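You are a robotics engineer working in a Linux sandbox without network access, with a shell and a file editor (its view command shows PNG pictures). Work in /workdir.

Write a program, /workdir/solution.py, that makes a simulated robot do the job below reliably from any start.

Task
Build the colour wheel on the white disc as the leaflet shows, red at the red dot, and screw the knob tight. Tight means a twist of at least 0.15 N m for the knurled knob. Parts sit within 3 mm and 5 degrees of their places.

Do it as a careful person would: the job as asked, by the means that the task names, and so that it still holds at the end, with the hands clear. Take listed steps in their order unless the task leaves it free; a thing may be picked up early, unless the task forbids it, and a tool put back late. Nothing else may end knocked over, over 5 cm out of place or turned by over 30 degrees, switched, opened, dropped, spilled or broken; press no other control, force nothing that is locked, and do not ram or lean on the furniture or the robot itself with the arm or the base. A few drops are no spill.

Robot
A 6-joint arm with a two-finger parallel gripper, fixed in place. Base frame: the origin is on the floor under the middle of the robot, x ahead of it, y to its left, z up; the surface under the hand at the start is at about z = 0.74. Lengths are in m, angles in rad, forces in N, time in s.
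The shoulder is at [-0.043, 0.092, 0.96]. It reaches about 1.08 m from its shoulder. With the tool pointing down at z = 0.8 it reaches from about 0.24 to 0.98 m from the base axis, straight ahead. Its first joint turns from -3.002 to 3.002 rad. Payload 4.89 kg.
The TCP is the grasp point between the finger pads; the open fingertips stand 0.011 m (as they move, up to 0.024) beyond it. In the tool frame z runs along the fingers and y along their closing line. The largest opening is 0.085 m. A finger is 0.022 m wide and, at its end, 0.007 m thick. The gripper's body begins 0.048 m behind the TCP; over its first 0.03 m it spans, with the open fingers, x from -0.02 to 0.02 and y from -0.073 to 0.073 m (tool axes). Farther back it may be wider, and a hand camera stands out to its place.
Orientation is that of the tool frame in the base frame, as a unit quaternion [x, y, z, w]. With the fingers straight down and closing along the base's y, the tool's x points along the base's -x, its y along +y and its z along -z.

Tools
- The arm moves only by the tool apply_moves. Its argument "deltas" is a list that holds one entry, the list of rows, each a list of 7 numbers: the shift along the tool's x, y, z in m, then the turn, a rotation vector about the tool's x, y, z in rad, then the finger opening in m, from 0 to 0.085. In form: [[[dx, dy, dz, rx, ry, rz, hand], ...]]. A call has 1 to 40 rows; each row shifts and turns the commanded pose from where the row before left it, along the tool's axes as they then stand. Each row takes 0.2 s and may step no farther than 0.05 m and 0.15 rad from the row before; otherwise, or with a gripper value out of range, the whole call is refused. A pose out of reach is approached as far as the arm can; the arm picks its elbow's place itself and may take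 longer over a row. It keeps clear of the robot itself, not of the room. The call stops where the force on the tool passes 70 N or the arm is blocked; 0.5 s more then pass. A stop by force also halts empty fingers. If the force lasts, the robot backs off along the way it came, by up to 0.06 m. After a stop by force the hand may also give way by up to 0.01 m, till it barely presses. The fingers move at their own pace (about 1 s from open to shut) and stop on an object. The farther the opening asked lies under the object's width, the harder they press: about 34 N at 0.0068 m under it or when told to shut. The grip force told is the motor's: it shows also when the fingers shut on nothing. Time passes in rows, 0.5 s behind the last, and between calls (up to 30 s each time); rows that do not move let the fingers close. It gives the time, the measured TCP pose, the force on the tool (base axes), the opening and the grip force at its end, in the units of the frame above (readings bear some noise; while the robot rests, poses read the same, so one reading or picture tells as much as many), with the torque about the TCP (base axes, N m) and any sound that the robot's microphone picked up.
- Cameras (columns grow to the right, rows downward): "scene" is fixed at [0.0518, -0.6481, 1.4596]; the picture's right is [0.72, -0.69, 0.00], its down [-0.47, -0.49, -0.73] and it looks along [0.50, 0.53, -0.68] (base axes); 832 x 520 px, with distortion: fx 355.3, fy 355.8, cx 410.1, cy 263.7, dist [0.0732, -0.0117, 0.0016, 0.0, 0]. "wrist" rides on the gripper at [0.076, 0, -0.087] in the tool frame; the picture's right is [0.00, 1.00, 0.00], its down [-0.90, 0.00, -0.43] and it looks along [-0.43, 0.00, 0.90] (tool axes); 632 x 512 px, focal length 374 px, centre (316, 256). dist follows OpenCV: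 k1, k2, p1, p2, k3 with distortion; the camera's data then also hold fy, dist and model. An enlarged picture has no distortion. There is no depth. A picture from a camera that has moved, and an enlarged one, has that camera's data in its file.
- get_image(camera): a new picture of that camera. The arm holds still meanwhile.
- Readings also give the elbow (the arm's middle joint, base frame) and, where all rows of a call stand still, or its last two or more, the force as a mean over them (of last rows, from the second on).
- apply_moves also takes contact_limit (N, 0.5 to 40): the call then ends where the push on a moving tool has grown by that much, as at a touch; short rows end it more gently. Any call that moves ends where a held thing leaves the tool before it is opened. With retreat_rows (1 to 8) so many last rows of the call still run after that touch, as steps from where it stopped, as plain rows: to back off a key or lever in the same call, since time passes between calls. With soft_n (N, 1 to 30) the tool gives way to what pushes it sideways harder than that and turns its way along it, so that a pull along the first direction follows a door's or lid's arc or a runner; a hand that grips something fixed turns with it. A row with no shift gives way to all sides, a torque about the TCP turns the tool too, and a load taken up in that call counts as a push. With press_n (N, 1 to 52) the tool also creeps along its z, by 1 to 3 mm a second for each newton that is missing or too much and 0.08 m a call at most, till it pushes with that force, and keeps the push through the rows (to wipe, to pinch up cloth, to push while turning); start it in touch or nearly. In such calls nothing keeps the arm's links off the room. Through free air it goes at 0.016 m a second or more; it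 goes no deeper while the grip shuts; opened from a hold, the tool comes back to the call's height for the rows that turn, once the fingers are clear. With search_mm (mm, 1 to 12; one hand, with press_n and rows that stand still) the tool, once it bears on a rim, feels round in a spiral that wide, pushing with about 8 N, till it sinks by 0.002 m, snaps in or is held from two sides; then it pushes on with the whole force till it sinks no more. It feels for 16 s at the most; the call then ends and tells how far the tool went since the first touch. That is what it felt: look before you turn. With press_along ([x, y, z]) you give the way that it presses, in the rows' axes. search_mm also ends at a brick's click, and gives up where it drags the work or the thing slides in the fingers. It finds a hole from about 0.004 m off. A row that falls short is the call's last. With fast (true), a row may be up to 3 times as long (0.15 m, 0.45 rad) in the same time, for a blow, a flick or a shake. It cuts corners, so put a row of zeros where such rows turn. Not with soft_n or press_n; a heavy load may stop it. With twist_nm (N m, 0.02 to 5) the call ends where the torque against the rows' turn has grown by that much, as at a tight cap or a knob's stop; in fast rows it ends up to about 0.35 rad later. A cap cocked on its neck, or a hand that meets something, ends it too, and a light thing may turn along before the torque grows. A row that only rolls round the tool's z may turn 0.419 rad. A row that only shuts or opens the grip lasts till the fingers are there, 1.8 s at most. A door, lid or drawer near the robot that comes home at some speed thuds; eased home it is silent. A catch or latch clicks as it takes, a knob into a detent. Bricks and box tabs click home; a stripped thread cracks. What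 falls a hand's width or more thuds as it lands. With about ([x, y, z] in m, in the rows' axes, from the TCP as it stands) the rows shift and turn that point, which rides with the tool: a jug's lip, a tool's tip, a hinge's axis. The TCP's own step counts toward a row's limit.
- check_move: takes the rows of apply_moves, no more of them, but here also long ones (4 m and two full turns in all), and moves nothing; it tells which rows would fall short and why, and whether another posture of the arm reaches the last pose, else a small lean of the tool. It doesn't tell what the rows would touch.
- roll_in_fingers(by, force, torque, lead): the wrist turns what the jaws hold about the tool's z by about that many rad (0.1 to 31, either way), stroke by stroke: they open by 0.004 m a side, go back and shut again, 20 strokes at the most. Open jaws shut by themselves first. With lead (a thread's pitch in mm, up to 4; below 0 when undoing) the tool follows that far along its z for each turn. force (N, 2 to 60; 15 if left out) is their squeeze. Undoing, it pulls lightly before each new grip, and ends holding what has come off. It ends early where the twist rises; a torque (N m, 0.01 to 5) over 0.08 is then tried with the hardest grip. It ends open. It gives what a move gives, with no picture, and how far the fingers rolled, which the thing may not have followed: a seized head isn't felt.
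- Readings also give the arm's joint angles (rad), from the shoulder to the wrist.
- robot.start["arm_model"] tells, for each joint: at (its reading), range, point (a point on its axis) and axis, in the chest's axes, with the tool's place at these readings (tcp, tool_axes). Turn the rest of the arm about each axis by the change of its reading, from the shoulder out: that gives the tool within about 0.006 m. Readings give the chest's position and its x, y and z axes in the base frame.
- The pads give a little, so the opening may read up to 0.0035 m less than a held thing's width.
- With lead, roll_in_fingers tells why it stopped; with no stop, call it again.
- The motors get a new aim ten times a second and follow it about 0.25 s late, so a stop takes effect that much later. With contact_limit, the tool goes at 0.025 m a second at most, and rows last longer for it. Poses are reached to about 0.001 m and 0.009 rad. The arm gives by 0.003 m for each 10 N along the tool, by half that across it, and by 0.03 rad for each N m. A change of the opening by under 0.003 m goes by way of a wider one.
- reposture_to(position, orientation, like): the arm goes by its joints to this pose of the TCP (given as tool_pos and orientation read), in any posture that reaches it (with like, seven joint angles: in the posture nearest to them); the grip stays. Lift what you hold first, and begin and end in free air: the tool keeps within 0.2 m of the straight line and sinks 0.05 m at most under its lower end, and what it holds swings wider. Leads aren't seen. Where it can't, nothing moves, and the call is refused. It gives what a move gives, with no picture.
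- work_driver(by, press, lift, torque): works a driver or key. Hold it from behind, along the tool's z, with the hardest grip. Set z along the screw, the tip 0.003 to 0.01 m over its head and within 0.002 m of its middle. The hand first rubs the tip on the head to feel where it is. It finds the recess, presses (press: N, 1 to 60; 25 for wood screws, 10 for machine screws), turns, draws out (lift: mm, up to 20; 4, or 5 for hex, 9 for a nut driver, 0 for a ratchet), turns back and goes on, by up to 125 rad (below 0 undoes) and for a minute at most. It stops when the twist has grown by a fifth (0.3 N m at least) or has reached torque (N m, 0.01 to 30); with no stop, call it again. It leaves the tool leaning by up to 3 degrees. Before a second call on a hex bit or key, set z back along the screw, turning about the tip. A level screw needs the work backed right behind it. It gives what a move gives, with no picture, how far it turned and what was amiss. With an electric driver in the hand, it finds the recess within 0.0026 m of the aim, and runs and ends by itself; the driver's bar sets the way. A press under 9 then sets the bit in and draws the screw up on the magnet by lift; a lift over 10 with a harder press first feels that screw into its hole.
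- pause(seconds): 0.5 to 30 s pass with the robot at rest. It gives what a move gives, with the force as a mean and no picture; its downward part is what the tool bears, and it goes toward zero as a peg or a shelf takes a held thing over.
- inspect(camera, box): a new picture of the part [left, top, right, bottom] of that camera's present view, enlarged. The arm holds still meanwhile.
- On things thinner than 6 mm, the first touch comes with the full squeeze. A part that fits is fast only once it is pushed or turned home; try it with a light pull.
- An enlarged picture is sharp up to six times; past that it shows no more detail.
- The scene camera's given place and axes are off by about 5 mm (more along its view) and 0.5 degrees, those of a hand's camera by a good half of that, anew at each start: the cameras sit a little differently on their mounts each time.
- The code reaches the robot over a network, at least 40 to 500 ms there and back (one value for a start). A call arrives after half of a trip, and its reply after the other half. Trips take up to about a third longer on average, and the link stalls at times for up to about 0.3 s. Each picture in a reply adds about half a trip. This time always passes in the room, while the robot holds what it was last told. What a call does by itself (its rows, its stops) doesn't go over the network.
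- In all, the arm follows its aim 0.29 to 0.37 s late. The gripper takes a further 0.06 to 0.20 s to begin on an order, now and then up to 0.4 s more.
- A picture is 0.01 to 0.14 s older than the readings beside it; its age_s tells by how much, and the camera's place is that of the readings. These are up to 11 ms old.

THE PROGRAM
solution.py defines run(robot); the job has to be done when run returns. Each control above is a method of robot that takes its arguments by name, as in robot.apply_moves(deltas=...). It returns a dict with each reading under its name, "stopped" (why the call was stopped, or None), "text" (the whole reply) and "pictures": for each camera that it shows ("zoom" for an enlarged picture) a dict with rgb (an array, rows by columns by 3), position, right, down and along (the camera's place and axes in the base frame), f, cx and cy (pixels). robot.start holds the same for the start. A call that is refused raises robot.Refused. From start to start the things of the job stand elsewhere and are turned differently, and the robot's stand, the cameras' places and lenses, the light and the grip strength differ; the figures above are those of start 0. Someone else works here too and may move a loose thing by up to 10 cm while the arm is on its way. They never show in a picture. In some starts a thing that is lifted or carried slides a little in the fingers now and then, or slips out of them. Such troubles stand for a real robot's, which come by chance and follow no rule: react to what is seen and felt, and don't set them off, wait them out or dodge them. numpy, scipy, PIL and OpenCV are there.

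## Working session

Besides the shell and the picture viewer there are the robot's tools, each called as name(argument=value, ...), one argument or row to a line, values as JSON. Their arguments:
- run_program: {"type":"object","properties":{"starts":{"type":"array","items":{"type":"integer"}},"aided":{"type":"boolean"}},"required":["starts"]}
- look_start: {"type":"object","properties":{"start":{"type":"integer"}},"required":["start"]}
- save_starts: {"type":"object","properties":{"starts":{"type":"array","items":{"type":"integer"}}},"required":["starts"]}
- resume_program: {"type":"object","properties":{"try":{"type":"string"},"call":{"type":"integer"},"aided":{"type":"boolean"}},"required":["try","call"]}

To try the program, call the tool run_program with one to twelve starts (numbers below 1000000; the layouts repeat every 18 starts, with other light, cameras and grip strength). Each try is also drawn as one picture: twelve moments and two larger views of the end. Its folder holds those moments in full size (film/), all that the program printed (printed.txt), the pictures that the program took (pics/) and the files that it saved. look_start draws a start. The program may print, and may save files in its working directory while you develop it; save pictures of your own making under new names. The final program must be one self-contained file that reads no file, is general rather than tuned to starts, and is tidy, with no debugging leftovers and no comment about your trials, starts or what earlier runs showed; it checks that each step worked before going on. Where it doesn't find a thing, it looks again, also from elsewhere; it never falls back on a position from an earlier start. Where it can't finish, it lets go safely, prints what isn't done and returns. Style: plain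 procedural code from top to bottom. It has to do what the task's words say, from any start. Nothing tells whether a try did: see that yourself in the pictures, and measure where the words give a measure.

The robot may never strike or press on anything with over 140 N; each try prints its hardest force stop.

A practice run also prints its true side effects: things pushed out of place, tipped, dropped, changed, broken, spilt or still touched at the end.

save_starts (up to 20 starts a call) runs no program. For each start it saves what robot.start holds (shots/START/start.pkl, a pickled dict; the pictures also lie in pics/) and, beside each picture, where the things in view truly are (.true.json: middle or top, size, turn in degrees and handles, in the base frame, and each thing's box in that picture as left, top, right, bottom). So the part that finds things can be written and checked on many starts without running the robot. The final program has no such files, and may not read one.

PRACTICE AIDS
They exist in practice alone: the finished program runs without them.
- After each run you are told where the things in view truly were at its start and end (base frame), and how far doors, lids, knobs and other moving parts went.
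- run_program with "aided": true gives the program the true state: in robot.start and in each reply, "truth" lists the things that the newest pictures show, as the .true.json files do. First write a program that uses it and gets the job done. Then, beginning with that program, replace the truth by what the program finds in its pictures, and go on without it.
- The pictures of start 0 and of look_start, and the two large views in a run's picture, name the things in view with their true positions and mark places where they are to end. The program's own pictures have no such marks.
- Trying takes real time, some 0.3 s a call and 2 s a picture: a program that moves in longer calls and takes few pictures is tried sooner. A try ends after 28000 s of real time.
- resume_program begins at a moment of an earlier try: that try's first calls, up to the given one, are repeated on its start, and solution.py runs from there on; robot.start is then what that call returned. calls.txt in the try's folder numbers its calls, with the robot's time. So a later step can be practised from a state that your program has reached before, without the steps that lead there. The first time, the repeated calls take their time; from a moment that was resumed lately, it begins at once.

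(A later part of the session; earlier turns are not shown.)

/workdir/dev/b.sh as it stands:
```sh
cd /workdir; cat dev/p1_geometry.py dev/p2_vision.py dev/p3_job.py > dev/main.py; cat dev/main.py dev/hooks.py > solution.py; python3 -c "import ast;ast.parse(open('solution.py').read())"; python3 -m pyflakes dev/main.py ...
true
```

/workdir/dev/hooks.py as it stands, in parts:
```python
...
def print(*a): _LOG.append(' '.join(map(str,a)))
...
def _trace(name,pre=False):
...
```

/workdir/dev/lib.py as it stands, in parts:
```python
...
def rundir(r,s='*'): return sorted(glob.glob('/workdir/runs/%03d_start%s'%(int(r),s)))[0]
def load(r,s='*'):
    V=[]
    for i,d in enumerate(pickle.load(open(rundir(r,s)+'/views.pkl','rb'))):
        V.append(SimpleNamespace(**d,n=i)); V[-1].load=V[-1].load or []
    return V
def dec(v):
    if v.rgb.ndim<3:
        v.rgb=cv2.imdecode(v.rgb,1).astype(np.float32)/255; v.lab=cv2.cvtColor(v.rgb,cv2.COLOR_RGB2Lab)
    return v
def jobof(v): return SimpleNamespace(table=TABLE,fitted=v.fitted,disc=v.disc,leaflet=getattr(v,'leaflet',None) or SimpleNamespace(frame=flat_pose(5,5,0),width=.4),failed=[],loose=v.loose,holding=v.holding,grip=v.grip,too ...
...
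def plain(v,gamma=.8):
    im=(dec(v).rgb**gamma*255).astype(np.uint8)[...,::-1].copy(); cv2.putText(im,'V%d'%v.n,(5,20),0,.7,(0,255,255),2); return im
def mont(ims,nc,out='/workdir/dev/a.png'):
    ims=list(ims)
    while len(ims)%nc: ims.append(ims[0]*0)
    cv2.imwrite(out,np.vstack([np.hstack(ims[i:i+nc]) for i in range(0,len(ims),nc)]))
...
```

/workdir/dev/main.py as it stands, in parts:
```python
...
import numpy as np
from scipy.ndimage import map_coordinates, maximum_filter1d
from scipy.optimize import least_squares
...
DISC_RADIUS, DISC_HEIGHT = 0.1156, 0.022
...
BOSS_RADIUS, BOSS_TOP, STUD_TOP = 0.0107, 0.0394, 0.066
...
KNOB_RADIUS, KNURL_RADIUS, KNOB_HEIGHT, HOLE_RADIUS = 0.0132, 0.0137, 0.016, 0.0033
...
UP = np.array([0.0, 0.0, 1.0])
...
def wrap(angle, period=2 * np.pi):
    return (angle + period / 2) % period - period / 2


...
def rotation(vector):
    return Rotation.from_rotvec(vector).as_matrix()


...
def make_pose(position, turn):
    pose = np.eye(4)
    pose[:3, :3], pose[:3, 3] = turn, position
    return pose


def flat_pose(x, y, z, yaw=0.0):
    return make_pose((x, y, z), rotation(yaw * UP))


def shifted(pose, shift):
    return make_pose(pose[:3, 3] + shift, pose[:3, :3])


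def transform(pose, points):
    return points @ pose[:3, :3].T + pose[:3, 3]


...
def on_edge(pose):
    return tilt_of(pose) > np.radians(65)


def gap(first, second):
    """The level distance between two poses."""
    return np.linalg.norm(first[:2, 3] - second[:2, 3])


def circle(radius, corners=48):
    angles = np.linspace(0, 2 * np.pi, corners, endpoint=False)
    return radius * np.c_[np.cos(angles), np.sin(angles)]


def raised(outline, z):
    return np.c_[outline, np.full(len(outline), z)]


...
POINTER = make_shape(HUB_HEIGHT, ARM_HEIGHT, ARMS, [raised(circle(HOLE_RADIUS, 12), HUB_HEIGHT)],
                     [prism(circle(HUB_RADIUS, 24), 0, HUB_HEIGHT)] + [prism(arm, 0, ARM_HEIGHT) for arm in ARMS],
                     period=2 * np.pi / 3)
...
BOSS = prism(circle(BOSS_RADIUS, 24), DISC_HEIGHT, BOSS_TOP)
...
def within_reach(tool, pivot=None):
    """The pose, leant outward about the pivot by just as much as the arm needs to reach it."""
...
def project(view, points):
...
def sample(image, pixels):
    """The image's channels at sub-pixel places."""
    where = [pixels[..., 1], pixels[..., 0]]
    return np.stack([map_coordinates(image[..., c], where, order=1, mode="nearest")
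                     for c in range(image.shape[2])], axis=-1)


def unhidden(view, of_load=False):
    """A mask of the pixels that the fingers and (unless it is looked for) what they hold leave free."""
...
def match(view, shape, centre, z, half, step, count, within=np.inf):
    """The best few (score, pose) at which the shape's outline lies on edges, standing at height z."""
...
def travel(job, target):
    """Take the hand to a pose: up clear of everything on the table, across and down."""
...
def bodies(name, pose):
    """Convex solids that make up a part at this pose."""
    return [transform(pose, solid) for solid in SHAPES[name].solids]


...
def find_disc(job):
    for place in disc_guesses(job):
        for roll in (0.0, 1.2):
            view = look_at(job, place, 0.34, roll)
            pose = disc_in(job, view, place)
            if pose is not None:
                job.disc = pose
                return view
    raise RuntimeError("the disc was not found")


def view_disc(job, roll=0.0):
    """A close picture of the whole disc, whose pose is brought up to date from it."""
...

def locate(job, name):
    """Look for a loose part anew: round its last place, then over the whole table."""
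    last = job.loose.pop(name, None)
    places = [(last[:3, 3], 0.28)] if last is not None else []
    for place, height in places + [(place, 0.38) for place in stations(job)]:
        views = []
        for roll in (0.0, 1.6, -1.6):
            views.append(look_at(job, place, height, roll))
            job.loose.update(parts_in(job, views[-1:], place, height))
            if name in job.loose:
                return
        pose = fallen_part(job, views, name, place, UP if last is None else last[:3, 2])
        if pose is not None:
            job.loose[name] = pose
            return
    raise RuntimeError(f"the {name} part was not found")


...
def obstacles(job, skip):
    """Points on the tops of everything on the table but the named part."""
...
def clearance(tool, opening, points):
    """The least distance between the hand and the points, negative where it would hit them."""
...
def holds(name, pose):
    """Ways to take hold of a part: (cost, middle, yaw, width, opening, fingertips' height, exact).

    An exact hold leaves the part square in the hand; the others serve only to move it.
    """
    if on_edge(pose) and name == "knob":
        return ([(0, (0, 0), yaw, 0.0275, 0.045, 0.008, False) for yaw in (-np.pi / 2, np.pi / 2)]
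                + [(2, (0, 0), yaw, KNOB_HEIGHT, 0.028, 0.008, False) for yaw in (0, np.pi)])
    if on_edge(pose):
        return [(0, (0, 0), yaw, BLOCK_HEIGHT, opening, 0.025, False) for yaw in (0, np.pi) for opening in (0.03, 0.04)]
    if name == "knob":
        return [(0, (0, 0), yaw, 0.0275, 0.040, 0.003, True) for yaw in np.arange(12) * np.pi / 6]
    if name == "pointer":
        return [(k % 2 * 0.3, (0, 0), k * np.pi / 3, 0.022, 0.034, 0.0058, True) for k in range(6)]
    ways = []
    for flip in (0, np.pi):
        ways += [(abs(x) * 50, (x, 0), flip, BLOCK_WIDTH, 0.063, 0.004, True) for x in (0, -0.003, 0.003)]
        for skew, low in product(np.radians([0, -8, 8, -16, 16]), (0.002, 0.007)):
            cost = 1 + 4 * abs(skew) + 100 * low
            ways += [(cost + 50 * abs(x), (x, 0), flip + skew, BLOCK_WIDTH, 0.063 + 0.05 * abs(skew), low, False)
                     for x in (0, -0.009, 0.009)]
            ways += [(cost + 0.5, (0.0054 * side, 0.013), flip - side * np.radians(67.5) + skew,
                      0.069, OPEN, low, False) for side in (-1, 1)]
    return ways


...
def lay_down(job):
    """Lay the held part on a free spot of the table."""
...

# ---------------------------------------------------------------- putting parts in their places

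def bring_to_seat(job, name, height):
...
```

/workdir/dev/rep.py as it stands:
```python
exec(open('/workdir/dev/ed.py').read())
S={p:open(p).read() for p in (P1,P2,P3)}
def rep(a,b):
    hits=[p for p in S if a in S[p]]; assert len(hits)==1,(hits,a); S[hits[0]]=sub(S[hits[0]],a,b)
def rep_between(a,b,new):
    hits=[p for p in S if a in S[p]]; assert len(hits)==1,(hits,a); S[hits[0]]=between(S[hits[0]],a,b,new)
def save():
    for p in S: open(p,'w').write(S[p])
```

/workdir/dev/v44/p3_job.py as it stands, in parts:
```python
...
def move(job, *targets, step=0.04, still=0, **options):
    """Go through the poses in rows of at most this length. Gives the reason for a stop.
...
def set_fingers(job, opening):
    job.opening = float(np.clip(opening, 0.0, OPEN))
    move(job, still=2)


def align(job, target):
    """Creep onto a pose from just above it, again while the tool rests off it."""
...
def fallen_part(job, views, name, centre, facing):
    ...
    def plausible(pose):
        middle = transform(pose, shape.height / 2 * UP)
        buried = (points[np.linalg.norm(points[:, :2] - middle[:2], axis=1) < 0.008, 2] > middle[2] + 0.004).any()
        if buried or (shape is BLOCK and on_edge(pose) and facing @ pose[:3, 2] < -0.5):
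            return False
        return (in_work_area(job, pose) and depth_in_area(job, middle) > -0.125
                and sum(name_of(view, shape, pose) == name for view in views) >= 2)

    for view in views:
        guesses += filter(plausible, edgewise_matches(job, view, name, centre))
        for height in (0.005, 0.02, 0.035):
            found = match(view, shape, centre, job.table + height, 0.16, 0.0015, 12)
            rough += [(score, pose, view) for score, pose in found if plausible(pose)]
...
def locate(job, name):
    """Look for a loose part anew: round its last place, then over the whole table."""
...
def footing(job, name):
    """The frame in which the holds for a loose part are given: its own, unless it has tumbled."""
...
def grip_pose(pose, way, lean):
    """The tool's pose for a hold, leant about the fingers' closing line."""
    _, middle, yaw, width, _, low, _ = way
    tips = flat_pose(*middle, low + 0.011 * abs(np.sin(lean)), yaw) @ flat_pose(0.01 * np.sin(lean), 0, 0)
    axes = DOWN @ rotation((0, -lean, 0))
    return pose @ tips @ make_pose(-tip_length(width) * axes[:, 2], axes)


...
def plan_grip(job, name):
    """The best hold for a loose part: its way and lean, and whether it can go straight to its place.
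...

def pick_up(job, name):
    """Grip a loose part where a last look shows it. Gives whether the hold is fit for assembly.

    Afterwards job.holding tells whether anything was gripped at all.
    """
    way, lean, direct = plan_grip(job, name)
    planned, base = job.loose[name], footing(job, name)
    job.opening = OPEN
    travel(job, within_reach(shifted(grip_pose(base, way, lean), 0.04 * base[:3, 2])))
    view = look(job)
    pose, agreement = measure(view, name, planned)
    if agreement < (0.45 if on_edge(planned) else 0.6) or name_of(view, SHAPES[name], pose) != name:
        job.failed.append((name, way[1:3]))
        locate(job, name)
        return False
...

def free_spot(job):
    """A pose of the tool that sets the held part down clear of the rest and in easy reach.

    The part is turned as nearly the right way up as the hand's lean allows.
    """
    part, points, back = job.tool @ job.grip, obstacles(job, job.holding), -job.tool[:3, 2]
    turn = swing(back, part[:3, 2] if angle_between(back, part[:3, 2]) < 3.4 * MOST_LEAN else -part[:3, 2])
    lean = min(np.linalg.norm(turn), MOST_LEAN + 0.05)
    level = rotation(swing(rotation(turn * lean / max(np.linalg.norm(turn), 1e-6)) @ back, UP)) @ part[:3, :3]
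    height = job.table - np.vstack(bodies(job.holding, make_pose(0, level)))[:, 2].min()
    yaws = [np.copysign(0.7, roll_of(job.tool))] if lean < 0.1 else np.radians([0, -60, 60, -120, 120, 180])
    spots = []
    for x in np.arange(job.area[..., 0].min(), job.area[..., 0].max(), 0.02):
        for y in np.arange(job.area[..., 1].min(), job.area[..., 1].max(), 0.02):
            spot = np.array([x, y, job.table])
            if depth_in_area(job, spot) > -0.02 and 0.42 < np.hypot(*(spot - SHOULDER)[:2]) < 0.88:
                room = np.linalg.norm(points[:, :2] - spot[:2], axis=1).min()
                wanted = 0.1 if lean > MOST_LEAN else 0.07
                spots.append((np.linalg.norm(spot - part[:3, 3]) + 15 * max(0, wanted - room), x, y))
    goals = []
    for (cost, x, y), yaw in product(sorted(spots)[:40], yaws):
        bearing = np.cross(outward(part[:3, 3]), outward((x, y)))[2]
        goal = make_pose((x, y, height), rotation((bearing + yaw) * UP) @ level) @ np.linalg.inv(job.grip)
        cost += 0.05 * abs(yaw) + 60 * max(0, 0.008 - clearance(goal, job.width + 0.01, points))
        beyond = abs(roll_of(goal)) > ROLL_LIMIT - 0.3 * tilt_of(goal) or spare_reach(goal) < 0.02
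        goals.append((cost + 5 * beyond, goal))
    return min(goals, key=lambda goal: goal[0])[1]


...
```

View /workdir/dev/a.png

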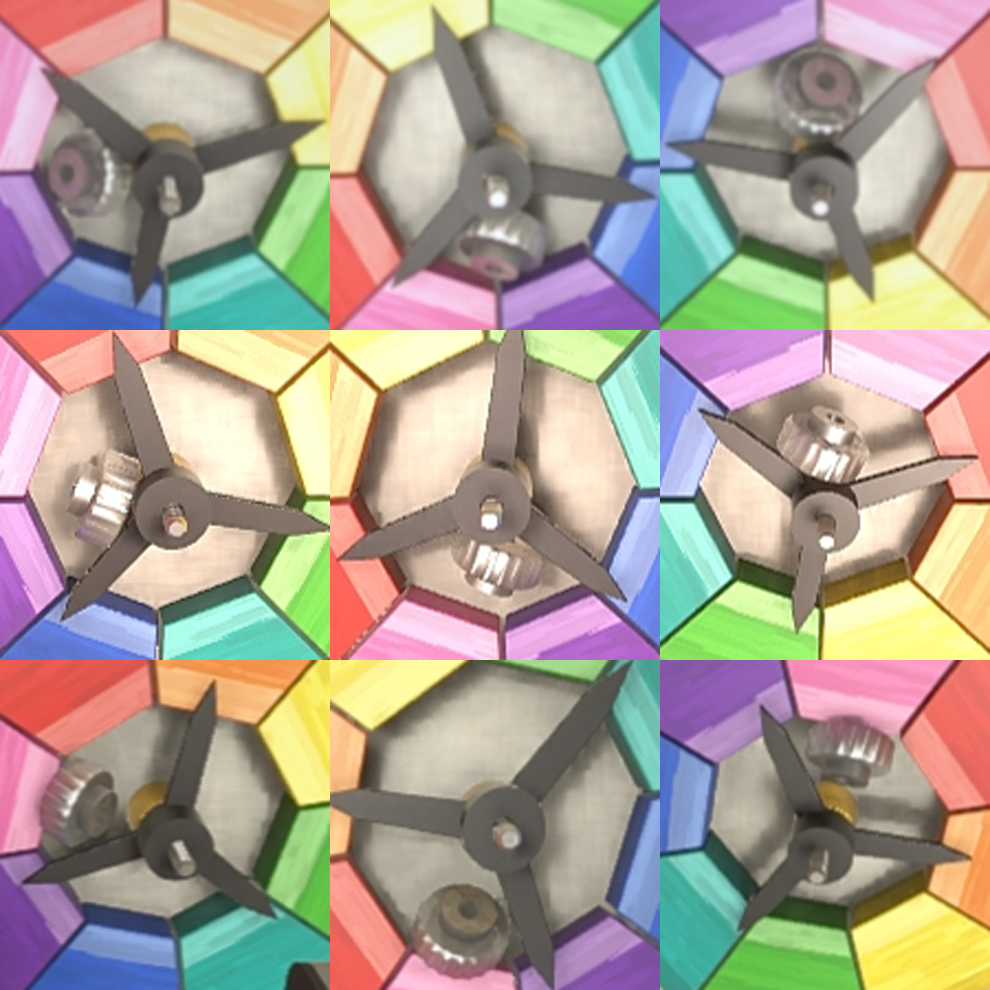

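```bash
cd /workdir; cat > /tmp/e1.py <<'E'
exec(open('/workdir/dev/rep.py').read())
rep("from scipy.ndimage import map_coordinates, maximum_filter1d","from scipy.ndimage import map_coordinates, maximum_filter1d, uniform_filter1d")
rep_between('''def pick_up(job, name):''','''    way, lean, direct = plan_grip(job, name)
    planned''','''def take_hold(job, name, way, lean, direct):
    """Lower the fingers round a loose part and grip it. Gives whether they hold it."""
    base = footing(job, name)
    goal = grip_pose(base, way, lean)
    above = within_reach(shifted(goal, 0.017 * base[:3, 2]))
    job.opening = way[4]
    move(job, above, step=0.008, still=2)
    align(job, above)
    blocked = move(job, goal, step=0.002, contact_limit=5.0)
    if not blocked:
        set_fingers(job, way[3] - 0.012)
    if blocked or not -0.004 < job.width - way[3] < (0.0025 if direct else 0.014):
        print(f"the fingers did not get hold of the {name} part")
        set_fingers(job, way[4])
        job.failed.append((name, way[1:3]))
        return False
    job.holding, job.held_width = name, job.width
    job.grip = np.linalg.inv(job.tool) @ job.loose.pop(name)
    if direct:
        job.grip[1, 3] = 0.0  # the fingers have centred it
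    job.failed.clear()
    return True


def pick_up(job, name):
    """Grip a loose part where a last look shows it. Gives whether the hold is fit for assembly.

    Afterwards job.holding tells whether anything was gripped at all.
    """
''')
rep_between('''        return False

    base = footing(job, name)
    goal = grip_pose''','''def free_spot(job):''','''        return False
    if not take_hold(job, name, way, lean, direct):
        locate(job, name)
        return False
    return direct


''')
save()
E
cat dev/ed.py; python3 /tmp/e1.py; git diff --no-index --stat dev/v44/p3_job.py dev/p3_job.py; sed -n '/^def take_hold/,/^def free_spot/p' dev/p3_job.py
```

```text
def sub(s,a,b):
    assert s.count(a)==1,(s.count(a),a); return s.replace(a,b)
def between(s,a,b,new):
    i=s.index(a); j=s.index(b,i); return s[:i]+new+s[j:]
P1,P2,P3='/workdir/dev/p1_geometry.py','/workdir/dev/p2_vision.py','/workdir/dev/p3_job.py'
def take_hold(job, name, way, lean, direct):
    """Lower the fingers round a loose part and grip it. Gives whether they hold it."""
    base = footing(job, name)
    goal = grip_pose(base, way, lean)
    above = within_reach(shifted(goal, 0.017 * base[:3, 2]))
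    job.opening = way[4]
    move(job, above, step=0.008, still=2)
    align(job, above)
    blocked = move(job, goal, step=0.002, contact_limit=5.0)
    if not blocked:
        set_fingers(job, way[3] - 0.012)
    if blocked or not -0.004 < job.width - way[3] < (0.0025 if direct else 0.014):
        print(f"the fingers did not get hold of the {name} part")
        set_fingers(job, way[4])
        job.failed.append((name, way[1:3]))
        return False
    job.holding, job.held_width = name, job.width
    job.grip = np.linalg.inv(job.tool) @ job.loose.pop(name)
    if direct:
        job.grip[1, 3] = 0.0  # the fingers have centred it
    job.failed.clear()
    return True


def pick_up(job, name):
    """Grip a loose part where a last look shows it. Gives whether the hold is fit for assembly.

    Afterwards job.holding tells whether anything was gripped at all.
    """
    way, lean, direct = plan_grip(job, name)
    planned, base = job.loose[name], footing(job, name)
    job.opening = OPEN
    travel(job, within_reach(shifted(grip_pose(base, way, lean), 0.04 * base[:3, 2])))
    view = look(job)
    pose, agreement = measure(view, name, planned)
    if agreement < (0.45 if on_edge(planned) else 0.6) or name_of(view, SHAPES[name], pose) != name:
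        job.failed.append((name, way[1:3]))
        locate(job, name)
        return False
    job.loose[name] = pose
    if name != "pointer" and not on_edge(pose) and shows_underside(view, SHAPES[name], pose):
        print(f"the {name} part lies upside down")
        job.loose[name] = turned_over(SHAPES[name], pose @ flat_pose(0, 0, COLLAR_HEIGHT * (name == "knob")))
        way, lean, direct = plan_grip(job, name)
        travel(job, within_reach(shifted(grip_pose(footing(job, name), way, lean), 0.04 * pose[:3, 2])))
    elif abs(pose[2, 3] - planned[2, 3]) > 0.004 or np.linalg.norm(turn_between(planned, pose)) > 0.1:
        return False
    if not take_hold(job, name, way, lean, direct):
        locate(job, name)
        return False
    return direct


def free_spot(job):bash: git: command not found
```

```bash
cd /workdir; cat > /tmp/e2.py <<'E'
exec(open('/workdir/dev/rep.py').read())
rep('''def locate(job, name):
''','''def knob_in_well(job):
    """The knob's rough pose if something lies in the well between the boss and the blocks, else None."""
    views, contrast = [view_disc(job, roll) for roll in (0.0, 1.6, -1.6)], []
    _, pointer = match(views[0], POINTER, job.disc[:3, 3], job.table + BOSS_TOP, 0.06, 0.001, 1, within=0.003)[0]
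    hub, *arms = bodies("pointer", pointer)
    rings = np.stack([raised(circle(radius, 72), DISC_HEIGHT + 0.012) for radius in (0.018, 0.022, 0.026, 0.03)])
    for view in views:
        view.load = [transform(job.disc, BOSS), hub] + arms * ("pointer" in job.fitted)
        edges = cv2.morphologyEx(view.lab[..., 0], cv2.MORPH_GRADIENT, np.ones((3, 3))) * unhidden(view)
        contrast.append(sample(edges[..., None], project(view, transform(job.disc, rings)))[..., 0])
    contrast = uniform_filter1d(np.vstack(contrast).mean(axis=0), 13, mode="wrap")
    if contrast.max() < 2.6 * np.median(contrast):
        return None
    axle = job.disc @ flat_pose(0, 0, DISC_HEIGHT + KNURL_RADIUS, np.radians(5 * contrast.argmax()))
    return axle @ make_pose((0.016, 0, 0), rotation((0, np.pi / 2, 0)))


def in_well(job, pose):
    return on_edge(pose) and gap(pose, job.disc) < 0.02


def locate(job, name):
''')
rep('''        if pose is not None:
            job.loose[name] = pose
            return
    raise''','''        if pose is None and name == "knob" and np.linalg.norm((place - job.disc[:3, 3])[:2]) < 0.1:
            pose = knob_in_well(job)
        if pose is not None:
            job.loose[name] = pose
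            return
    raise''')
rep('''        return ([(0, (0, 0), yaw, 0.0275, 0.045, 0.008, False) for yaw in (-np.pi / 2, np.pi / 2)]
                + [(2, (0, 0), yaw, KNOB_HEIGHT, 0.028, 0.008, False) for yaw in (0, np.pi)])
''','''        across = [(0, 0, 0.045, 0.008), (2.5, -0.001, 0.048, 0.0175), (3.5, 0.007, 0.038, 0.01)]
        return ([(cost, (0, y), yaw, 0.0275, opening, low, False)
                 for cost, y, opening, low in across for yaw in (-np.pi / 2, np.pi / 2)]
                + [(2, (0, 0), yaw, KNOB_HEIGHT, 0.028, 0.008, False) for yaw in (0, np.pi)])
''')
rep('''# ---------------------------------------------------------------- putting parts in their places
''','''def clear_well(job):
    """Take the knob out of the well and lay it down, after the pointer, which is in the fingers' way."""
    job.loose["pointer"] = job.disc @ job.fitted.pop("pointer")
    for _ in range(10):
        name = "pointer" if gap(job.loose["pointer"], job.disc) < DISC_RADIUS else "knob"
        if name == "pointer":
            pick_up(job, name)
        else:
            way, lean, _ = plan_grip(job, name)
            travel(job, within_reach(shifted(grip_pose(footing(job, name), way, lean), 0.04 * UP)))
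            take_hold(job, name, way, lean, False)
        if job.holding:
            lay_down(job)
        locate(job, "knob")
        if not in_well(job, job.loose["knob"]):
            return
    raise RuntimeError("the knob could not be taken out from between the blocks")


# ---------------------------------------------------------------- putting parts in their places
''')
rep('''        locate(job, name)
    direct = pick_up(job, name)
''','''        locate(job, name)
    if name == "knob" and in_well(job, job.loose[name]):
        clear_well(job)
        return
    direct = pick_up(job, name)
''')
save()
E
python3 /tmp/e2.py; sh dev/b.sh; cat > dev/t30.py <<'E'
exec(open('/workdir/dev/lib.py').read())
import re
_u=uniform_filter1d; C=[None]
def uniform_filter1d(*a,**k): C[0]=_u(*a,**k); return C[0]
for r,ss in ((43,(45,46,47,48)),(32,(27,28,29,30))):
  for s in ss:
    try: V=load(r,s)
    except IndexError: continue
    for n in map(int,re.findall(r'DROP knob V(\d+)',open(rundir(r,s)+'/log.txt').read())):
        views=[dec(v) for v in V[n+1:n+4]]; job=jobof(views[0]); c=job.disc[:3,3]
        if len(views)<3 or max(np.linalg.norm(project(v,c)-[316,180]) for v in views)>170 or any(v.holding for v in views): continue
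        t={t['name']:t for v in views for t in v.truth}; k=t['knurled knob']; d=np.array(k['centre'])-c
        it=iter(views); view_disc=lambda job,roll: next(it)
        p=knob_in_well(job); e=C[0]
        print(s,n,'r=%.0f'%(1000*np.hypot(*d[:2])),'tilt',k['tilt'],'max %.1f med %.1f ratio %.1f'%(e.max(),np.median(e),e.max()/np.median(e)), None if p is None else (round(np.degrees(wrap(np.arctan2(p[1,2],p[0,2])-np.arctan2(d[1],d[0])))),in_well(job,p)))
        if p is not None:
            job.loose['knob']=p; w,l,_=plan_grip(job,'pointer') if job.loose.setdefault('pointer',job.disc@job.fitted.pop('pointer')) is not None else 0
            print('   pointer',w[2],'room %.4f'%clearance(grip_pose(job.loose['pointer'],w,l),w[4],obstacles(job,'pointer'))); del job.loose['pointer']
            for i in range(5):
                w,l,_=plan_grip(job,'knob'); g=grip_pose(footing(job,'knob'),w,l); job.failed.append(('knob',w[1:3]))
                print('   ',np.round([w[0],*w[1],*w[2:6]],4),l,'r %.4f room %.4f'%(gap(g,job.disc),clearance(g,w[4],obstacles(job,'knob'))))
E
python3 dev/t30.py
```

```text
45 115 r=73 tilt 0 max 5.0 med 3.1 ratio 1.6 None
45 123 r=26 tilt 134 max 10.3 med 2.7 ratio 3.8 (2, np.True_)
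   pointer 4.1887902047863905 room 0.0091
    [ 2.5000e+00  0.0000e+00 -1.0000e-03 -1.5708e+00  2.7500e-02  4.8000e-02
  1.7500e-02] 0.0 r 0.0250 room 0.0046
    [ 2.5000e+00  0.0000e+00 -1.0000e-03  1.5708e+00  2.7500e-02  4.8000e-02
  1.7500e-02] 0.0 r 0.0250 room 0.0046
    [ 3.5     0.      0.007  -1.5708  0.0275  0.038   0.01  ] 0.0 r 0.0170 room 0.0026
    [3.5    0.     0.007  1.5708 0.0275 0.038  0.01  ] 0.0 r 0.0170 room 0.0026
    [ 0.      0.      0.     -1.5708  0.0275  0.045   0.008 ] 0.0 r 0.0240 room -0.0029
46 98 r=20 tilt 90 max 20.9 med 5.3 ratio 3.9 (-3, np.True_)
   pointer 4.1887902047863905 room 0.0092
    [ 2.5000e+00  0.0000e+00 -1.0000e-03  1.5708e+00  2.7500e-02  4.8000e-02
  1.7500e-02] 0.0 r 0.0250 room 0.0046
    [ 2.5000e+00  0.0000e+00 -1.0000e-03 -1.5708e+00  2.7500e-02  4.8000e-02
  1.7500e-02] 0.0 r 0.0250 room 0.0046
    [3.5    0.     0.007  1.5708 0.0275 0.038  0.01  ] 0.0 r 0.0170 room 0.0026
    [ 3.5     0.      0.007  -1.5708  0.0275  0.038   0.01  ] 0.0 r 0.0170 room 0.0026
    [0.     0.     0.     1.5708 0.0275 0.045  0.008 ] 0.0 r 0.0240 room -0.0029
47 108 r=51 tilt 0 max 6.6 med 3.0 ratio 2.2 None
47 116 r=30 tilt 131 max 9.9 med 3.5 ratio 2.8 (-5, np.True_)
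   pointer 4.1887902047863905 room 0.0085
    [ 2.5000e+00  0.0000e+00 -1.0000e-03  1.5708e+00  2.7500e-02  4.8000e-02
  1.7500e-02] 0.0 r 0.0250 room 0.0046
    [ 2.5000e+00  0.0000e+00 -1.0000e-03 -1.5708e+00  2.7500e-02  4.8000e-02
  1.7500e-02] 0.0 r 0.0250 room 0.0046
    [3.5    0.     0.007  1.5708 0.0275 0.038  0.01  ] 0.0 r 0.0170 room 0.0023
    [ 3.5     0.      0.007  -1.5708  0.0275  0.038   0.01  ] 0.0 r 0.0170 room 0.0023
    [0.     0.     0.     1.5708 0.0275 0.045  0.008 ] 0.0 r 0.0240 room -0.0024
48 98 r=43 tilt 0 max 9.8 med 3.6 ratio 2.8 (0, np.True_)
   pointer 4.1887902047863905 room 0.0092
    [ 2.5000e+00  0.0000e+00 -1.0000e-03 -1.5708e+00  2.7500e-02  4.8000e-02
  1.7500e-02] 0.0 r 0.0250 room 0.0046
    [ 2.5000e+00  0.0000e+00 -1.0000e-03  1.5708e+00  2.7500e-02  4.8000e-02
  1.7500e-02] 0.0 r 0.0250 room 0.0046
    [ 3.5     0.      0.007  -1.5708  0.0275  0.038   0.01  ] 0.0 r 0.0170 room 0.0023
    [3.5    0.     0.007  1.5708 0.0275 0.038  0.01  ] 0.0 r 0.0170 room 0.0023
    [ 0.      0.      0.     -1.5708  0.0275  0.045   0.008 ] 0.0 r 0.0240 room -0.0024
48 106 r=67 tilt 0 max 6.6 med 3.4 ratio 1.9 None
27 99 r=83 tilt 0 max 6.0 med 3.2 ratio 1.9 None
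27 106 r=69 tilt 0 max 5.0 med 3.3 ratio 1.5 None
28 88 r=49 tilt 0 max 5.9 med 2.8 ratio 2.1 None
28 95 r=83 tilt 0 max 5.6 med 3.1 ratio 1.8 None
28 102 r=50 tilt 0 max 4.9 med 3.1 ratio 1.6 None
29 97 r=105 tilt 90 max 6.3 med 3.0 ratio 2.1 None
```

```bash
cd /workdir; cat > /tmp/e3.py <<'E'
exec(open('/workdir/dev/rep.py').read())
rep('''    return on_edge(pose) and gap(pose, job.disc) < 0.02
''','''    x, y, z = transform(np.linalg.inv(job.disc) @ pose, KNOB_HEIGHT / 2 * UP)
    return np.hypot(x, y) < 0.035 and z < BOSS_TOP
''')
rep('''        if pose is None and name == "knob" and np.linalg.norm((place - job.disc[:3, 3])[:2]) < 0.1:
''','''        if name == "knob" and (gap(flat_pose(*place), job.disc) < 0.1 if pose is None else in_well(job, pose)):
''')
save()
E
python3 /tmp/e3.py; sh dev/b.sh; cat dev/drop.py >> solution.py; cat >> solution.py <<'E'
_STOP=False; _N={'*':0,'pointer':0,'knob':1}; _R={'*':(.05,.16),'pointer':(0,.2),'knob':(0,.025)}
_trace('clear_well',True); _trace('knob_in_well'); _trace('take_hold')
E
```

```text
(no output)
```

run_program(
  starts=[45,46,47,48,49,50],
  aided=true,
)

```text
start 45: the program ran to its end; ended at 946 s after 352 calls; force stops 0; side effects: none; picture: runs/045_start45/film.png
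truly, at the start (base frame, m): wheel disc middle [0.301, 0.788, 0.773], turned -3.0 degrees; red colour block middle [0.619, 0.684, 0.748], turned 38.0 degrees; orange colour block middle [0.066, 0.78, 0.748], turned 44.0 degrees; yellow colour block middle [0.673, 0.813, 0.748], turned 5.0 degrees; green colour block middle [0.207, 0.565, 0.748], turned -59.0 degrees; teal colour block middle [0.483, 0.546, 0.748], turned 63.0 degrees; blue colour block middle [0.049, 0.907, 0.748], turned 97.0 degrees; purple colour block middle [0.12, 0.663, 0.748], turned -13.0 degrees; pink colour block middle [0.549, 0.826, 0.748], turned 167.0 degrees; three-armed pointer middle [0.335, 0.545, 0.747], turned -142.0 degrees; knurled knob middle [0.504, 0.725, 0.748], turned 9.0 degrees
truly, at the end (base frame, m): wheel disc middle [0.301, 0.788, 0.773], turned -3.0 degrees; red colour block middle [0.297, 0.722, 0.77], turned 177.0 degrees; orange colour block middle [0.252, 0.744, 0.77], turned 132.0 degrees; yellow colour block middle [0.235, 0.791, 0.77], turned 87.0 degrees; green colour block middle [0.257, 0.837, 0.77], turned 42.0 degrees; teal colour block middle [0.305, 0.854, 0.77], turned -3.0 degrees; blue colour block middle [0.35, 0.832, 0.77], turned -49.0 degrees; purple colour block middle [0.367, 0.784, 0.77], turned -93.0 degrees; pink colour block middle [0.345, 0.739, 0.77], turned -138.0 degrees; three-armed pointer middle [0.29, 0.795, 0.786], turned -123.0 degrees; knurled knob middle [0.301, 0.788, 0.801], turned 37.0 degrees; leaflet middle [0.348, 1.03, 0.873], turned 1.0 degrees
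['the wheel is built and the knob is tight']

start 46: the program ran to its end; ended at 1267 s after 422 calls; force stops 0; side effects: none; picture: runs/045_start46/film.png
truly, at the start (base frame, m): wheel disc middle [0.781, 0.478, 0.773], turned -45.0 degrees; red colour block middle [0.847, 0.143, 0.748], turned 25.0 degrees; orange colour block middle [0.555, 0.222, 0.748], turned 150.0 degrees; yellow colour block middle [1.011, 0.26, 0.748], turned -133.0 degrees; green colour block middle [0.523, 0.399, 0.748], turned -24.0 degrees; teal colour block middle [0.721, 0.142, 0.748], turned 138.0 degrees; blue colour block middle [0.619, 0.699, 0.748], turned -61.0 degrees; purple colour block middle [0.504, 0.529, 0.748], turned -166.0 degrees; pink colour block middle [0.972, 0.395, 0.748], turned -1.0 degrees; three-armed pointer middle [0.655, 0.334, 0.747], turned -156.0 degrees; knurled knob middle [0.827, 0.254, 0.748], turned 149.0 degrees
truly, at the end (base frame, m): wheel disc middle [0.781, 0.477, 0.773], turned -45.0 degrees; red colour block middle [0.735, 0.43, 0.77], turned 135.0 degrees; orange colour block middle [0.715, 0.477, 0.77], turned 90.0 degrees; yellow colour block middle [0.734, 0.523, 0.77], turned 46.0 degrees; green colour block middle [0.78, 0.543, 0.77], turned 0.0 degrees; teal colour block middle [0.827, 0.524, 0.77], turned -45.0 degrees; blue colour block middle [0.847, 0.478, 0.77], turned -90.0 degrees; purple colour block middle [0.828, 0.431, 0.77], turned -135.0 degrees; pink colour block middle [0.781, 0.411, 0.77], turned -180.0 degrees; three-armed pointer middle [0.794, 0.474, 0.786], turned 76.0 degrees; knurled knob middle [0.781, 0.477, 0.801], turned 141.0 degrees; leaflet middle [0.96, 0.636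, 0.873], turned -45.0 degrees
['the wheel is built and the knob is tight']

start 47: the program ran to its end; ended at 1086 s after 342 calls; force stops 0; side effects: none; picture: runs/045_start47/film.png
truly, at the start (base frame, m): wheel disc middle [0.691, -0.183, 0.773], turned -91.0 degrees; red colour block middle [0.597, -0.364, 0.748], turned -97.0 degrees; orange colour block middle [0.767, -0.001, 0.748], turned -127.0 degrees; yellow colour block middle [0.592, -0.515, 0.748], turned -32.0 degrees; green colour block middle [0.488, 0.028, 0.748], turned -123.0 degrees; teal colour block middle [0.416, -0.166, 0.748], turned 83.0 degrees; blue colour block middle [0.727, 0.125, 0.748], turned -29.0 degrees; purple colour block middle [0.606, -0.001, 0.748], turned -73.0 degrees; pink colour block middle [0.69, -0.413, 0.748], turned -78.0 degrees; three-armed pointer middle [0.505, -0.205, 0.747], turned 90.0 degrees; knurled knob middle [0.468, -0.358, 0.748], turned -176.0 degrees
truly, at the end (base frame, m): wheel disc middle [0.691, -0.183, 0.773], turned -91.0 degrees; red colour block middle [0.625, -0.182, 0.77], turned 89.0 degrees; orange colour block middle [0.645, -0.135, 0.77], turned 45.0 degrees; yellow colour block middle [0.692, -0.117, 0.77], turned -1.0 degrees; green colour block middle [0.738, -0.136, 0.77], turned -45.0 degrees; teal colour block middle [0.757, -0.183, 0.77], turned -91.0 degrees; blue colour block middle [0.737, -0.23, 0.77], turned -136.0 degrees; purple colour block middle [0.69, -0.249, 0.77], turned 180.0 degrees; pink colour block middle [0.644, -0.229, 0.77], turned 134.0 degrees; three-armed pointer middle [0.699, -0.009, 0.747], turned 6.0 degrees; knurled knob middle [0.678, -0.207, 0.773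], turned 117.0 degrees; thumb nut middle [0.655, -0.595, 0.748], turned -90.0 degrees; pressure block middle [0.585, -0.595, 0.747], turned -86.0 degrees; thumb nut middle [0.655, -0.655, 0.748], turned -90.0 degrees; pressure block middle [0.585, -0.655, 0.747], turned -94.0 degrees; brass spacer middle [0.52, -0.595, 0.746], turned -95.0 degrees
['stopped: the knob part was not found; not done: pointer, knob']

start 48: the program ran to its end; ended at 1002 s after 341 calls; force stops 0; side effects: none; picture: runs/045_start48/film.png
truly, at the start (base frame, m): wheel disc middle [0.347, 0.719, 0.773], turned 4.0 degrees; red colour block middle [0.522, 0.543, 0.748], turned 72.0 degrees; orange colour block middle [0.151, 0.667, 0.748], turned -15.0 degrees; yellow colour block middle [0.638, 0.852, 0.748], turned 40.0 degrees; green colour block middle [0.127, 0.475, 0.748], turned 32.0 degrees; teal colour block middle [0.388, 0.465, 0.748], turned 81.0 degrees; blue colour block middle [0.062, 0.878, 0.748], turned -80.0 degrees; purple colour block middle [0.017, 0.616, 0.748], turned 92.0 degrees; pink colour block middle [0.568, 0.756, 0.748], turned 171.0 degrees; three-armed pointer middle [0.266, 0.495, 0.747], turned -80.0 degrees; knurled knob middle [0.589, 0.554, 0.748], turned -5.0 degrees
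truly, at the end (base frame, m): wheel disc middle [0.347, 0.72, 0.773], turned 4.0 degrees; red colour block middle [0.352, 0.654, 0.77], turned -176.0 degrees; orange colour block middle [0.304, 0.67, 0.77], turned 139.0 degrees; yellow colour block middle [0.281, 0.715, 0.77], turned 94.0 degrees; green colour block middle [0.297, 0.763, 0.77], turned 49.0 degrees; teal colour block middle [0.342, 0.785, 0.77], turned 4.0 degrees; blue colour block middle [0.391, 0.769, 0.77], turned -41.0 degrees; purple colour block middle [0.413, 0.724, 0.77], turned -86.0 degrees; pink colour block middle [0.397, 0.676, 0.77], turned -131.0 degrees; three-armed pointer middle [0.333, 0.719, 0.786], turned -88.0 degrees; knurled knob middle [0.369, 0.728, 0.776], turned 80.0 degrees; pressure block middle [0.745, 0.635, 0.747], turned 4.0 degrees; thumb nut middle [0.745, 0.705, 0.748], turned 0.0 degrees; brass spacer middle [0.745, 0.57, 0.746], turned -5.0 degrees; pressure block middle [0.805, 0.635, 0.747], turned -4.0 degrees; thumb nut middle [0.805, 0.705, 0.748], turned 0.0 degrees
['stopped: the pointer part was not found; not done: pointer, knob']

start 49: the program ran to its end; ended at 828 s after 302 calls; force stops 0; side effects: none; picture: runs/045_start49/film.png
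truly, at the start (base frame, m): wheel disc middle [0.66, -0.13, 0.773], turned -90.0 degrees; red colour block middle [0.506, -0.418, 0.748], turned -27.0 degrees; orange colour block middle [0.674, 0.051, 0.748], turned -82.0 degrees; yellow colour block middle [0.79, -0.443, 0.748], turned -180.0 degrees; green colour block middle [0.553, 0.072, 0.748], turned 59.0 degrees; teal colour block middle [0.389, -0.281, 0.748], turned -132.0 degrees; blue colour block middle [0.767, 0.064, 0.748], turned -146.0 degrees; purple colour block middle [0.449, 0.031, 0.748], turned 173.0 degrees; pink colour block middle [0.567, -0.31, 0.748], turned 68.0 degrees; three-armed pointer middle [0.382, -0.146, 0.747], turned -41.0 degrees; knurled knob middle [0.66, -0.383, 0.748], turned -42.0 degrees; brass spacer middle [0.52, -0.545, 0.746], turned -95.0 degrees; brass spacer middle [0.52, -0.605, 0.746], turned -85.0 degrees; pressure block middle [0.585, -0.545, 0.747], turned -86.0 degrees; pressure block middle [0.585, -0.605, 0.747], turned -94.0 degrees; thumb nut middle [0.655, -0.545, 0.748], turned -90.0 degrees
truly, at the end (base frame, m): wheel disc middle [0.66, -0.13, 0.773], turned -90.0 degrees; red colour block middle [0.594, -0.13, 0.77], turned 90.0 degrees; orange colour block middle [0.613, -0.084, 0.77], turned 45.0 degrees; yellow colour block middle [0.66, -0.064, 0.77], turned 0.0 degrees; green colour block middle [0.707, -0.083, 0.77], turned -45.0 degrees; teal colour block middle [0.726, -0.13, 0.77], turned -90.0 degrees; blue colour block middle [0.707, -0.177, 0.77], turned -135.0 degrees; purple colour block middle [0.66, -0.196, 0.77], turned -180.0 degrees; pink colour block middle [0.613, -0.177, 0.77], turned 136.0 degrees; three-armed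 pointer middle [0.647, -0.13, 0.786], turned -89.0 degrees; knurled knob middle [0.66, -0.13, 0.801], turned -111.0 degrees; leaflet middle [0.929, -0.13, 0.873], turned -90.0 degrees
['the wheel is built and the knob is tight']

start 50: the program ran to its end; ended at 1318 s after 456 calls; force stops 0; side effects: none; picture: runs/045_start50/film.png
truly, at the start (base frame, m): wheel disc middle [0.657, -0.196, 0.773], turned -88.0 degrees; red colour block middle [0.585, -0.371, 0.748], turned -87.0 degrees; orange colour block middle [0.692, 0.025, 0.748], turned 95.0 degrees; yellow colour block middle [0.767, -0.378, 0.748], turned -97.0 degrees; green colour block middle [0.446, 0.033, 0.748], turned -100.0 degrees; teal colour block middle [0.456, -0.344, 0.748], turned -32.0 degrees; blue colour block middle [0.552, -0.006, 0.748], turned 68.0 degrees; purple colour block middle [0.418, -0.129, 0.748], turned 123.0 degrees; pink colour block middle [0.679, -0.405, 0.748], turned 71.0 degrees; three-armed pointer middle [0.455, -0.24, 0.747], turned 11.0 degrees; knurled knob middle [0.597, -0.465, 0.748], turned 62.0 degrees; brass spacer middle [0.52, -0.595, 0.746], turned -95.0 degrees; brass spacer middle [0.52, -0.655, 0.746], turned -85.0 degrees; pressure block middle [0.585, -0.595, 0.747], turned -86.0 degrees
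truly, at the end (base frame, m): wheel disc middle [0.654, -0.207, 0.773], turned -89.0 degrees; red colour block middle [0.588, -0.208, 0.77], turned 91.0 degrees; orange colour block middle [0.606, -0.161, 0.77], turned 46.0 degrees; yellow colour block middle [0.653, -0.141, 0.77], turned 1.0 degrees; green colour block middle [0.699, -0.159, 0.77], turned -44.0 degrees; teal colour block middle [0.72, -0.205, 0.77], turned -89.0 degrees; blue colour block middle [0.701, -0.252, 0.77], turned -134.0 degrees; purple colour block middle [0.655, -0.273, 0.77], turned -179.0 degrees; pink colour block middle [0.608, -0.254, 0.77], turned 136.0 degrees; three-armed pointer middle [0.75, -0.368, 0.747], turned 83.0 degrees; knurled knob middle [0.644, -0.23, 0.776], turned 65.0 degrees; leaflet middle [0.929, -0.18, 0.873], turned -90.0 degrees; thumb nut middle [0.655, -0.595, 0.748], turned -90.0 degrees; pressure block middle [0.585, -0.595, 0.747], turned -86.0 degrees
['stopped: the knob could not be taken out from between the blocks; not done: pointer, knob']
```

```bash
cd /workdir; for s in 45 46 47 48 49 50; do echo == $s; awk '/DROP knob/{p=1} p' runs/045_start$s/log.txt | grep "DROP\|clear_well\|knob_in_well\|take_hold\|fallen_part.*= <\|  ! \|slipped\|upside\|stopped:\|measure pointer" | grep -v "torque asked\|rolled" | sed 's/^ *//; s/stopped in row.*//; s/True, <.*//' | cut -c1-92 | head -24 | tr '\n' ';'; echo; done
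```

```text
== 45
DROP knob V48 from 84 r=76 [0.373, 0.763, 0.786] tilt 0 [0.778, 0.794];the knob part slipped out of the fingers;fallen_part (knob) = <372.9 763.8 778.2 y-4.6 t1.0>;take_hold (knob, 0.0000) = True;! t=698 <489.3 753.1 766.3 y-91.8 t0.0> F [0.8, -0.4, 0.5] w 0.028 ;take_hold (knob, 0.0000) = True;! t=737 <301.4 788.6 825.9 y-113.0 t0.3> F [-0.1, -0.2, 0.9] w 0.0273 ;! t=940 <301.2 788.0 832.9 y-116.5 t0.3> F [-0.4, 0.4, 0.1] w 0.0 ;
== 46
DROP knob V44 from 82 r=28 [0.789, 0.45, 0.773] tilt 40 [0.756, 0.79];the knob part slipped out of the fingers;fallen_part (knob) = <787.3 444.4 767.7 y-1.7 t41.1>;knob_in_well () = <785.2 462.3 775.5 y-74.5 t90.0>;> clear_well () t=698;measure pointer V51 <780.7 478.4 779.2 y-135.0 t0.0> d [-0.2 -0.6  0. ] [0.  0.  0.1] ag 0.9;take_hold (pointer, 0.0000) = True;! t=722 <606.5 542.3 770.2 y-104.0 t0.6> F [-0.9, -0.4, -0.5] w 0.0222 ;fallen_part (knob) = <787.1 444.4 767.3 y-3.6 t41.1>;knob_in_well () = <785.3 462.1 775.5 y-74.5 t90.0>;take_hold (knob, 0.0000) = False;fallen_part (knob) = <787.2 450.9 762.5 y30.7 t1.1>;knob_in_well () = <785.2 462.1 775.5 y-74.5 t90.0>;take_hold (knob, 0.0000) = False;fallen_part (knob) = <787.3 451.0 762.6 y-30.4 t0.5>;knob_in_well () = <785.4 462.0 775.5 y-74.5 t90.0>;take_hold (knob, 0.0000) = True;! t=973 <682.8 296.7 764.3 y-83.1 t47.6> F [0.6, 0.4, 0.8] w 0.0276 ;measure pointer V71 <606.3 541.2 740.3 y-164.3 t0.4> d [-0.4  0.9  0. ] [ 0.  -0.  -0.3] ag ;take_hold (pointer, 0.0000) = True;measure pointer V72 <781.9 477.5 817.0 y105.6 t0.0> d [-0.5  0.  -0. ] [ 0. -0.  0.] ag 0.84;take_hold (knob, 0.0000) = True;! t=1062 <781.1 477.2 826.2 y-154.7 t0.5> F [0.0, -0.5, 0.2] w 0.0271 ;! t=1260 <781.6 477.5 832.8 y-155.5 t0.3> F [0.5, -0.2, 0.5] w 0.0 ;
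== 47
DROP knob V40 from 84 r=29 [0.676, -0.207, 0.773] tilt 40 [0.757, 0.789];the knob part slipped out of the fingers;fallen_part (knob) = <673.4 -211.1 767.8 y-3.3 t40.9>;knob_in_well () = <682.7 -195.7 775.5 y-120.5 t90.0>;> clear_well () t=634;measure pointer V47 <690.7 -181.8 779.2 y179.5 t0.0> d [-0.   0.1  0. ] [0. 0. 0.] ag 0.92;take_hold (pointer, 0.0000) = True;! t=658 <697.6 3.6 771.2 y-144.3 t0.4> F [-0.4, -0.6, 0.6] w 0.0215 ;fallen_part (knob) = <673.4 -211.1 767.5 y-6.4 t41.2>;knob_in_well () = <682.8 -195.9 775.5 y-120.5 t90.0>;take_hold (knob, 0.0000) = False;fallen_part (knob) = <673.4 -206.9 767.1 y-3.3 t32.3>;knob_in_well () = None;fallen_part (knob) = <673.1 -206.6 767.1 y0.6 t33.2>;knob_in_well () = None;stopped: the knob part was not found; not done: pointer, knob;
== 48
DROP knob V46 from 85 r=24 [0.369, 0.728, 0.776] tilt 90 [0.756, 0.795];the knob part slipped out of the fingers;fallen_part (knob) = <472.9 865.0 750.6 y-68.4 t72.1>;measure pointer V53 <346.2 720.0 779.4 y-85.3 t0.0> d [ 0.  -0.1  0. ] [0.  0.  0.7] ag 0.35;stopped: the pointer part was not found; not done: pointer, knob;
== 49
DROP knob V43 from 85 r=53 [0.662, -0.183, 0.786] tilt 0 [0.778, 0.794];the knob part slipped out of the fingers;fallen_part (knob) = <661.2 -183.2 778.3 y-14.3 t0.9>;take_hold (knob, 0.0000) = True;! t=583 <727.0 -303.7 766.3 y148.5 t0.2> F [0.1, 0.5, 0.8] w 0.0277 ;take_hold (knob, 0.0000) = True;! t=620 <660.7 -130.6 824.3 y159.6 t0.2> F [-0.4, 0.7, 0.0] w 0.0272 ;! t=821 <660.0 -130.6 832.8 y154.9 t0.1> F [0.1, -1.1, 0.9] w 0.0003 ;
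== 50
DROP knob V40 from 85 r=23 [0.65, -0.218, 0.776] tilt 90 [0.758, 0.793];the knob part slipped out of the fingers;knob_in_well () = <651.5 -210.6 775.7 y-108.5 t90.0>;> clear_well () t=547;measure pointer V47 <657.4 -195.2 779.4 y-172.5 t0.0> d [-1.3 -0.1  0. ] [0.  0.  5.9] ag 0.;knob_in_well () = <652.9 -210.9 775.7 y-103.5 t90.0>;measure pointer V54 <657.7 -195.2 779.4 y-172.4 t0.0> d [-0.3  0.1  0. ] [0.  0.  0.1] ag 0.;take_hold (pointer, 0.0000) = True;! t=633 <737.6 -366.1 775.1 y157.5 t0.9> F [0.3, -0.6, -0.2] w 0.0211 ;knob_in_well () = <650.2 -210.1 775.7 y-113.5 t90.0>;take_hold (knob, 0.0000) = True;! t=717 <645.5 -216.0 840.7 y66.3 t0.2> F [-0.2, -0.3, 0.6] w 0.0152 ;the knob part slipped out of the fingers;knob_in_well () = <648.7 -209.5 775.7 y-118.5 t90.0>;take_hold (knob, 0.0000) = False;fallen_part (knob) = <650.6 -221.2 777.3 y61.4 t90.0>;knob_in_well () = <648.8 -209.6 775.7 y-118.4 t90.0>;take_hold (knob, 0.0000) = False;knob_in_well () = <648.8 -209.3 775.7 y-118.5 t90.0>;take_hold (knob, 0.0000) = False;knob_in_well () = <649.7 -209.8 775.7 y-113.5 t90.0>;take_hold (knob, 0.0000) = False;knob_in_well () = <650.9 -210.2 775.7 y-108.5 t90.0>;! t=1102 <648.8 -217.4 799.9 y71.6 t0.1> F [0.3, -0.5, 0.5] w 0.0451 ;
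```

```bash
cd /workdir; python3 - <<'E'
exec(open('/workdir/dev/lib.py').read())
ims=[]
def crop(v,P=None,sz=150):
    dec(v); c=project(v,(v.disc[:3,3] if P is None else P)+0.035*UP)
    im=cv2.resize(cv2.getRectSubPix(plain(v),(sz,sz),tuple(map(float,c))),(230,230),interpolation=cv2.INTER_CUBIC); cv2.putText(im,'V%d'%v.n,(5,20),0,.6,(0,0,0),2); return im
V=load(45,50); print(len(V))
for n in (41,58,64,65,70,71,76,77,82,83,88,94): 
    ims.append(crop(V[n])); print(n,[(t['centre'],t['tilt'],t['yaw']) for t in V[n].truth if 'knob' in t['name'] or 'disc' in t['name']])
V=load(45,48)
ims+=[crop(V[47]),crop(V[48]),crop(V[49]),crop(V[47],np.array([.473,.865,.715])),crop(V[49],np.array([.473,.865,.715])),crop(V[53],sz=300)]
mont(ims,6)
E
awk '/DROP knob/{p=1} p' runs/045_start50/log.txt | grep "plan_grip (knob\|  ! " | sed 's/^ *//; s/stopped in row.*//' | cut -c1-100
```

```text
111
41 [([0.657, -0.196, 0.773], 0, -88.0), ([0.65, -0.218, 0.776], 90, -8.0)]
58 [([0.657, -0.196, 0.773], 0, -88.0), ([0.646, -0.218, 0.776], 90, -7.0)]
64 [([0.657, -0.196, 0.773], 0, -88.0), ([0.643, -0.218, 0.776], 90, 15.0)]
65 [([0.657, -0.196, 0.773], 0, -88.0), ([0.643, -0.218, 0.776], 90, 15.0)]
70 [([0.657, -0.196, 0.773], 0, -88.0), ([0.644, -0.217, 0.776], 90, 62.0)]
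71 [([0.657, -0.196, 0.773], 0, -88.0), ([0.644, -0.217, 0.776], 90, 62.0)]
76 [([0.657, -0.196, 0.773], 0, -88.0), ([0.645, -0.218, 0.776], 90, 62.0)]
77 [([0.657, -0.196, 0.773], 0, -88.0), ([0.645, -0.218, 0.776], 90, 62.0)]
82 [([0.657, -0.195, 0.773], 0, -89.0), ([0.645, -0.218, 0.776], 90, 61.0)]
83 [([0.657, -0.195, 0.773], 0, -89.0), ([0.645, -0.218, 0.776], 90, 61.0)]
88 [([0.657, -0.195, 0.773], 0, -89.0), ([0.647, -0.219, 0.776], 90, 64.0)]
94 [([0.657, -0.195, 0.773], 0, -89.0), ([0.647, -0.219, 0.776], 90, 64.0)]
! t=633 <737.6 -366.1 775.1 y157.5 t0.9> F [0.3, -0.6, -0.2] w 0.0211 
plan_grip (knob) = ((2.5000, (0, -0.0010), -1.5708, 0.0275, 0.0480, 0.0175, False), 0.0000, False)
! t=717 <645.5 -216.0 840.7 y66.3 t0.2> F [-0.2, -0.3, 0.6] w 0.0152 
plan_grip (knob) = ((2.5000, (0, -0.0010), -1.5708, 0.0275, 0.0480, 0.0175, False), 0.0000, False)
plan_grip (knob) = ((2.5000, (0, -0.0010), 1.5708, 0.0275, 0.0480, 0.0175, False), 0.0000, False)
plan_grip (knob) = ((3.5000, (0, 0.0070), -1.5708, 0.0275, 0.0380, 0.0100, False), 0.0000, False)
plan_grip (knob) = ((3.5000, (0, 0.0070), 1.5708, 0.0275, 0.0380, 0.0100, False), 0.0000, False)
plan_grip (knob) = ((0, (0, 0), -1.5708, 0.0275, 0.0450, 0.0080, False), 0.0000, False)
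! t=1102 <648.8 -217.4 799.9 y71.6 t0.1> F [0.3, -0.5, 0.5] w 0.0451 
plan_grip (knob) = ((0, (0, 0), 1.5708, 0.0275, 0.0450, 0.0080, False), 0.0000, False)
! t=1175 <647.9 -217.9 799.8 y-108.6 t0.1> F [-0.1, -1.2, -0.5] w 0.0453 
plan_grip (knob) = ((2, (0, 0), 0, 0.0160, 0.0280, 0.0080, False), 0.0000, False)
! t=1252 <648.8 -217.6 812.5 y161.6 t0.1> F [0.4, 4.0, 2.5] w 0.0292 
```

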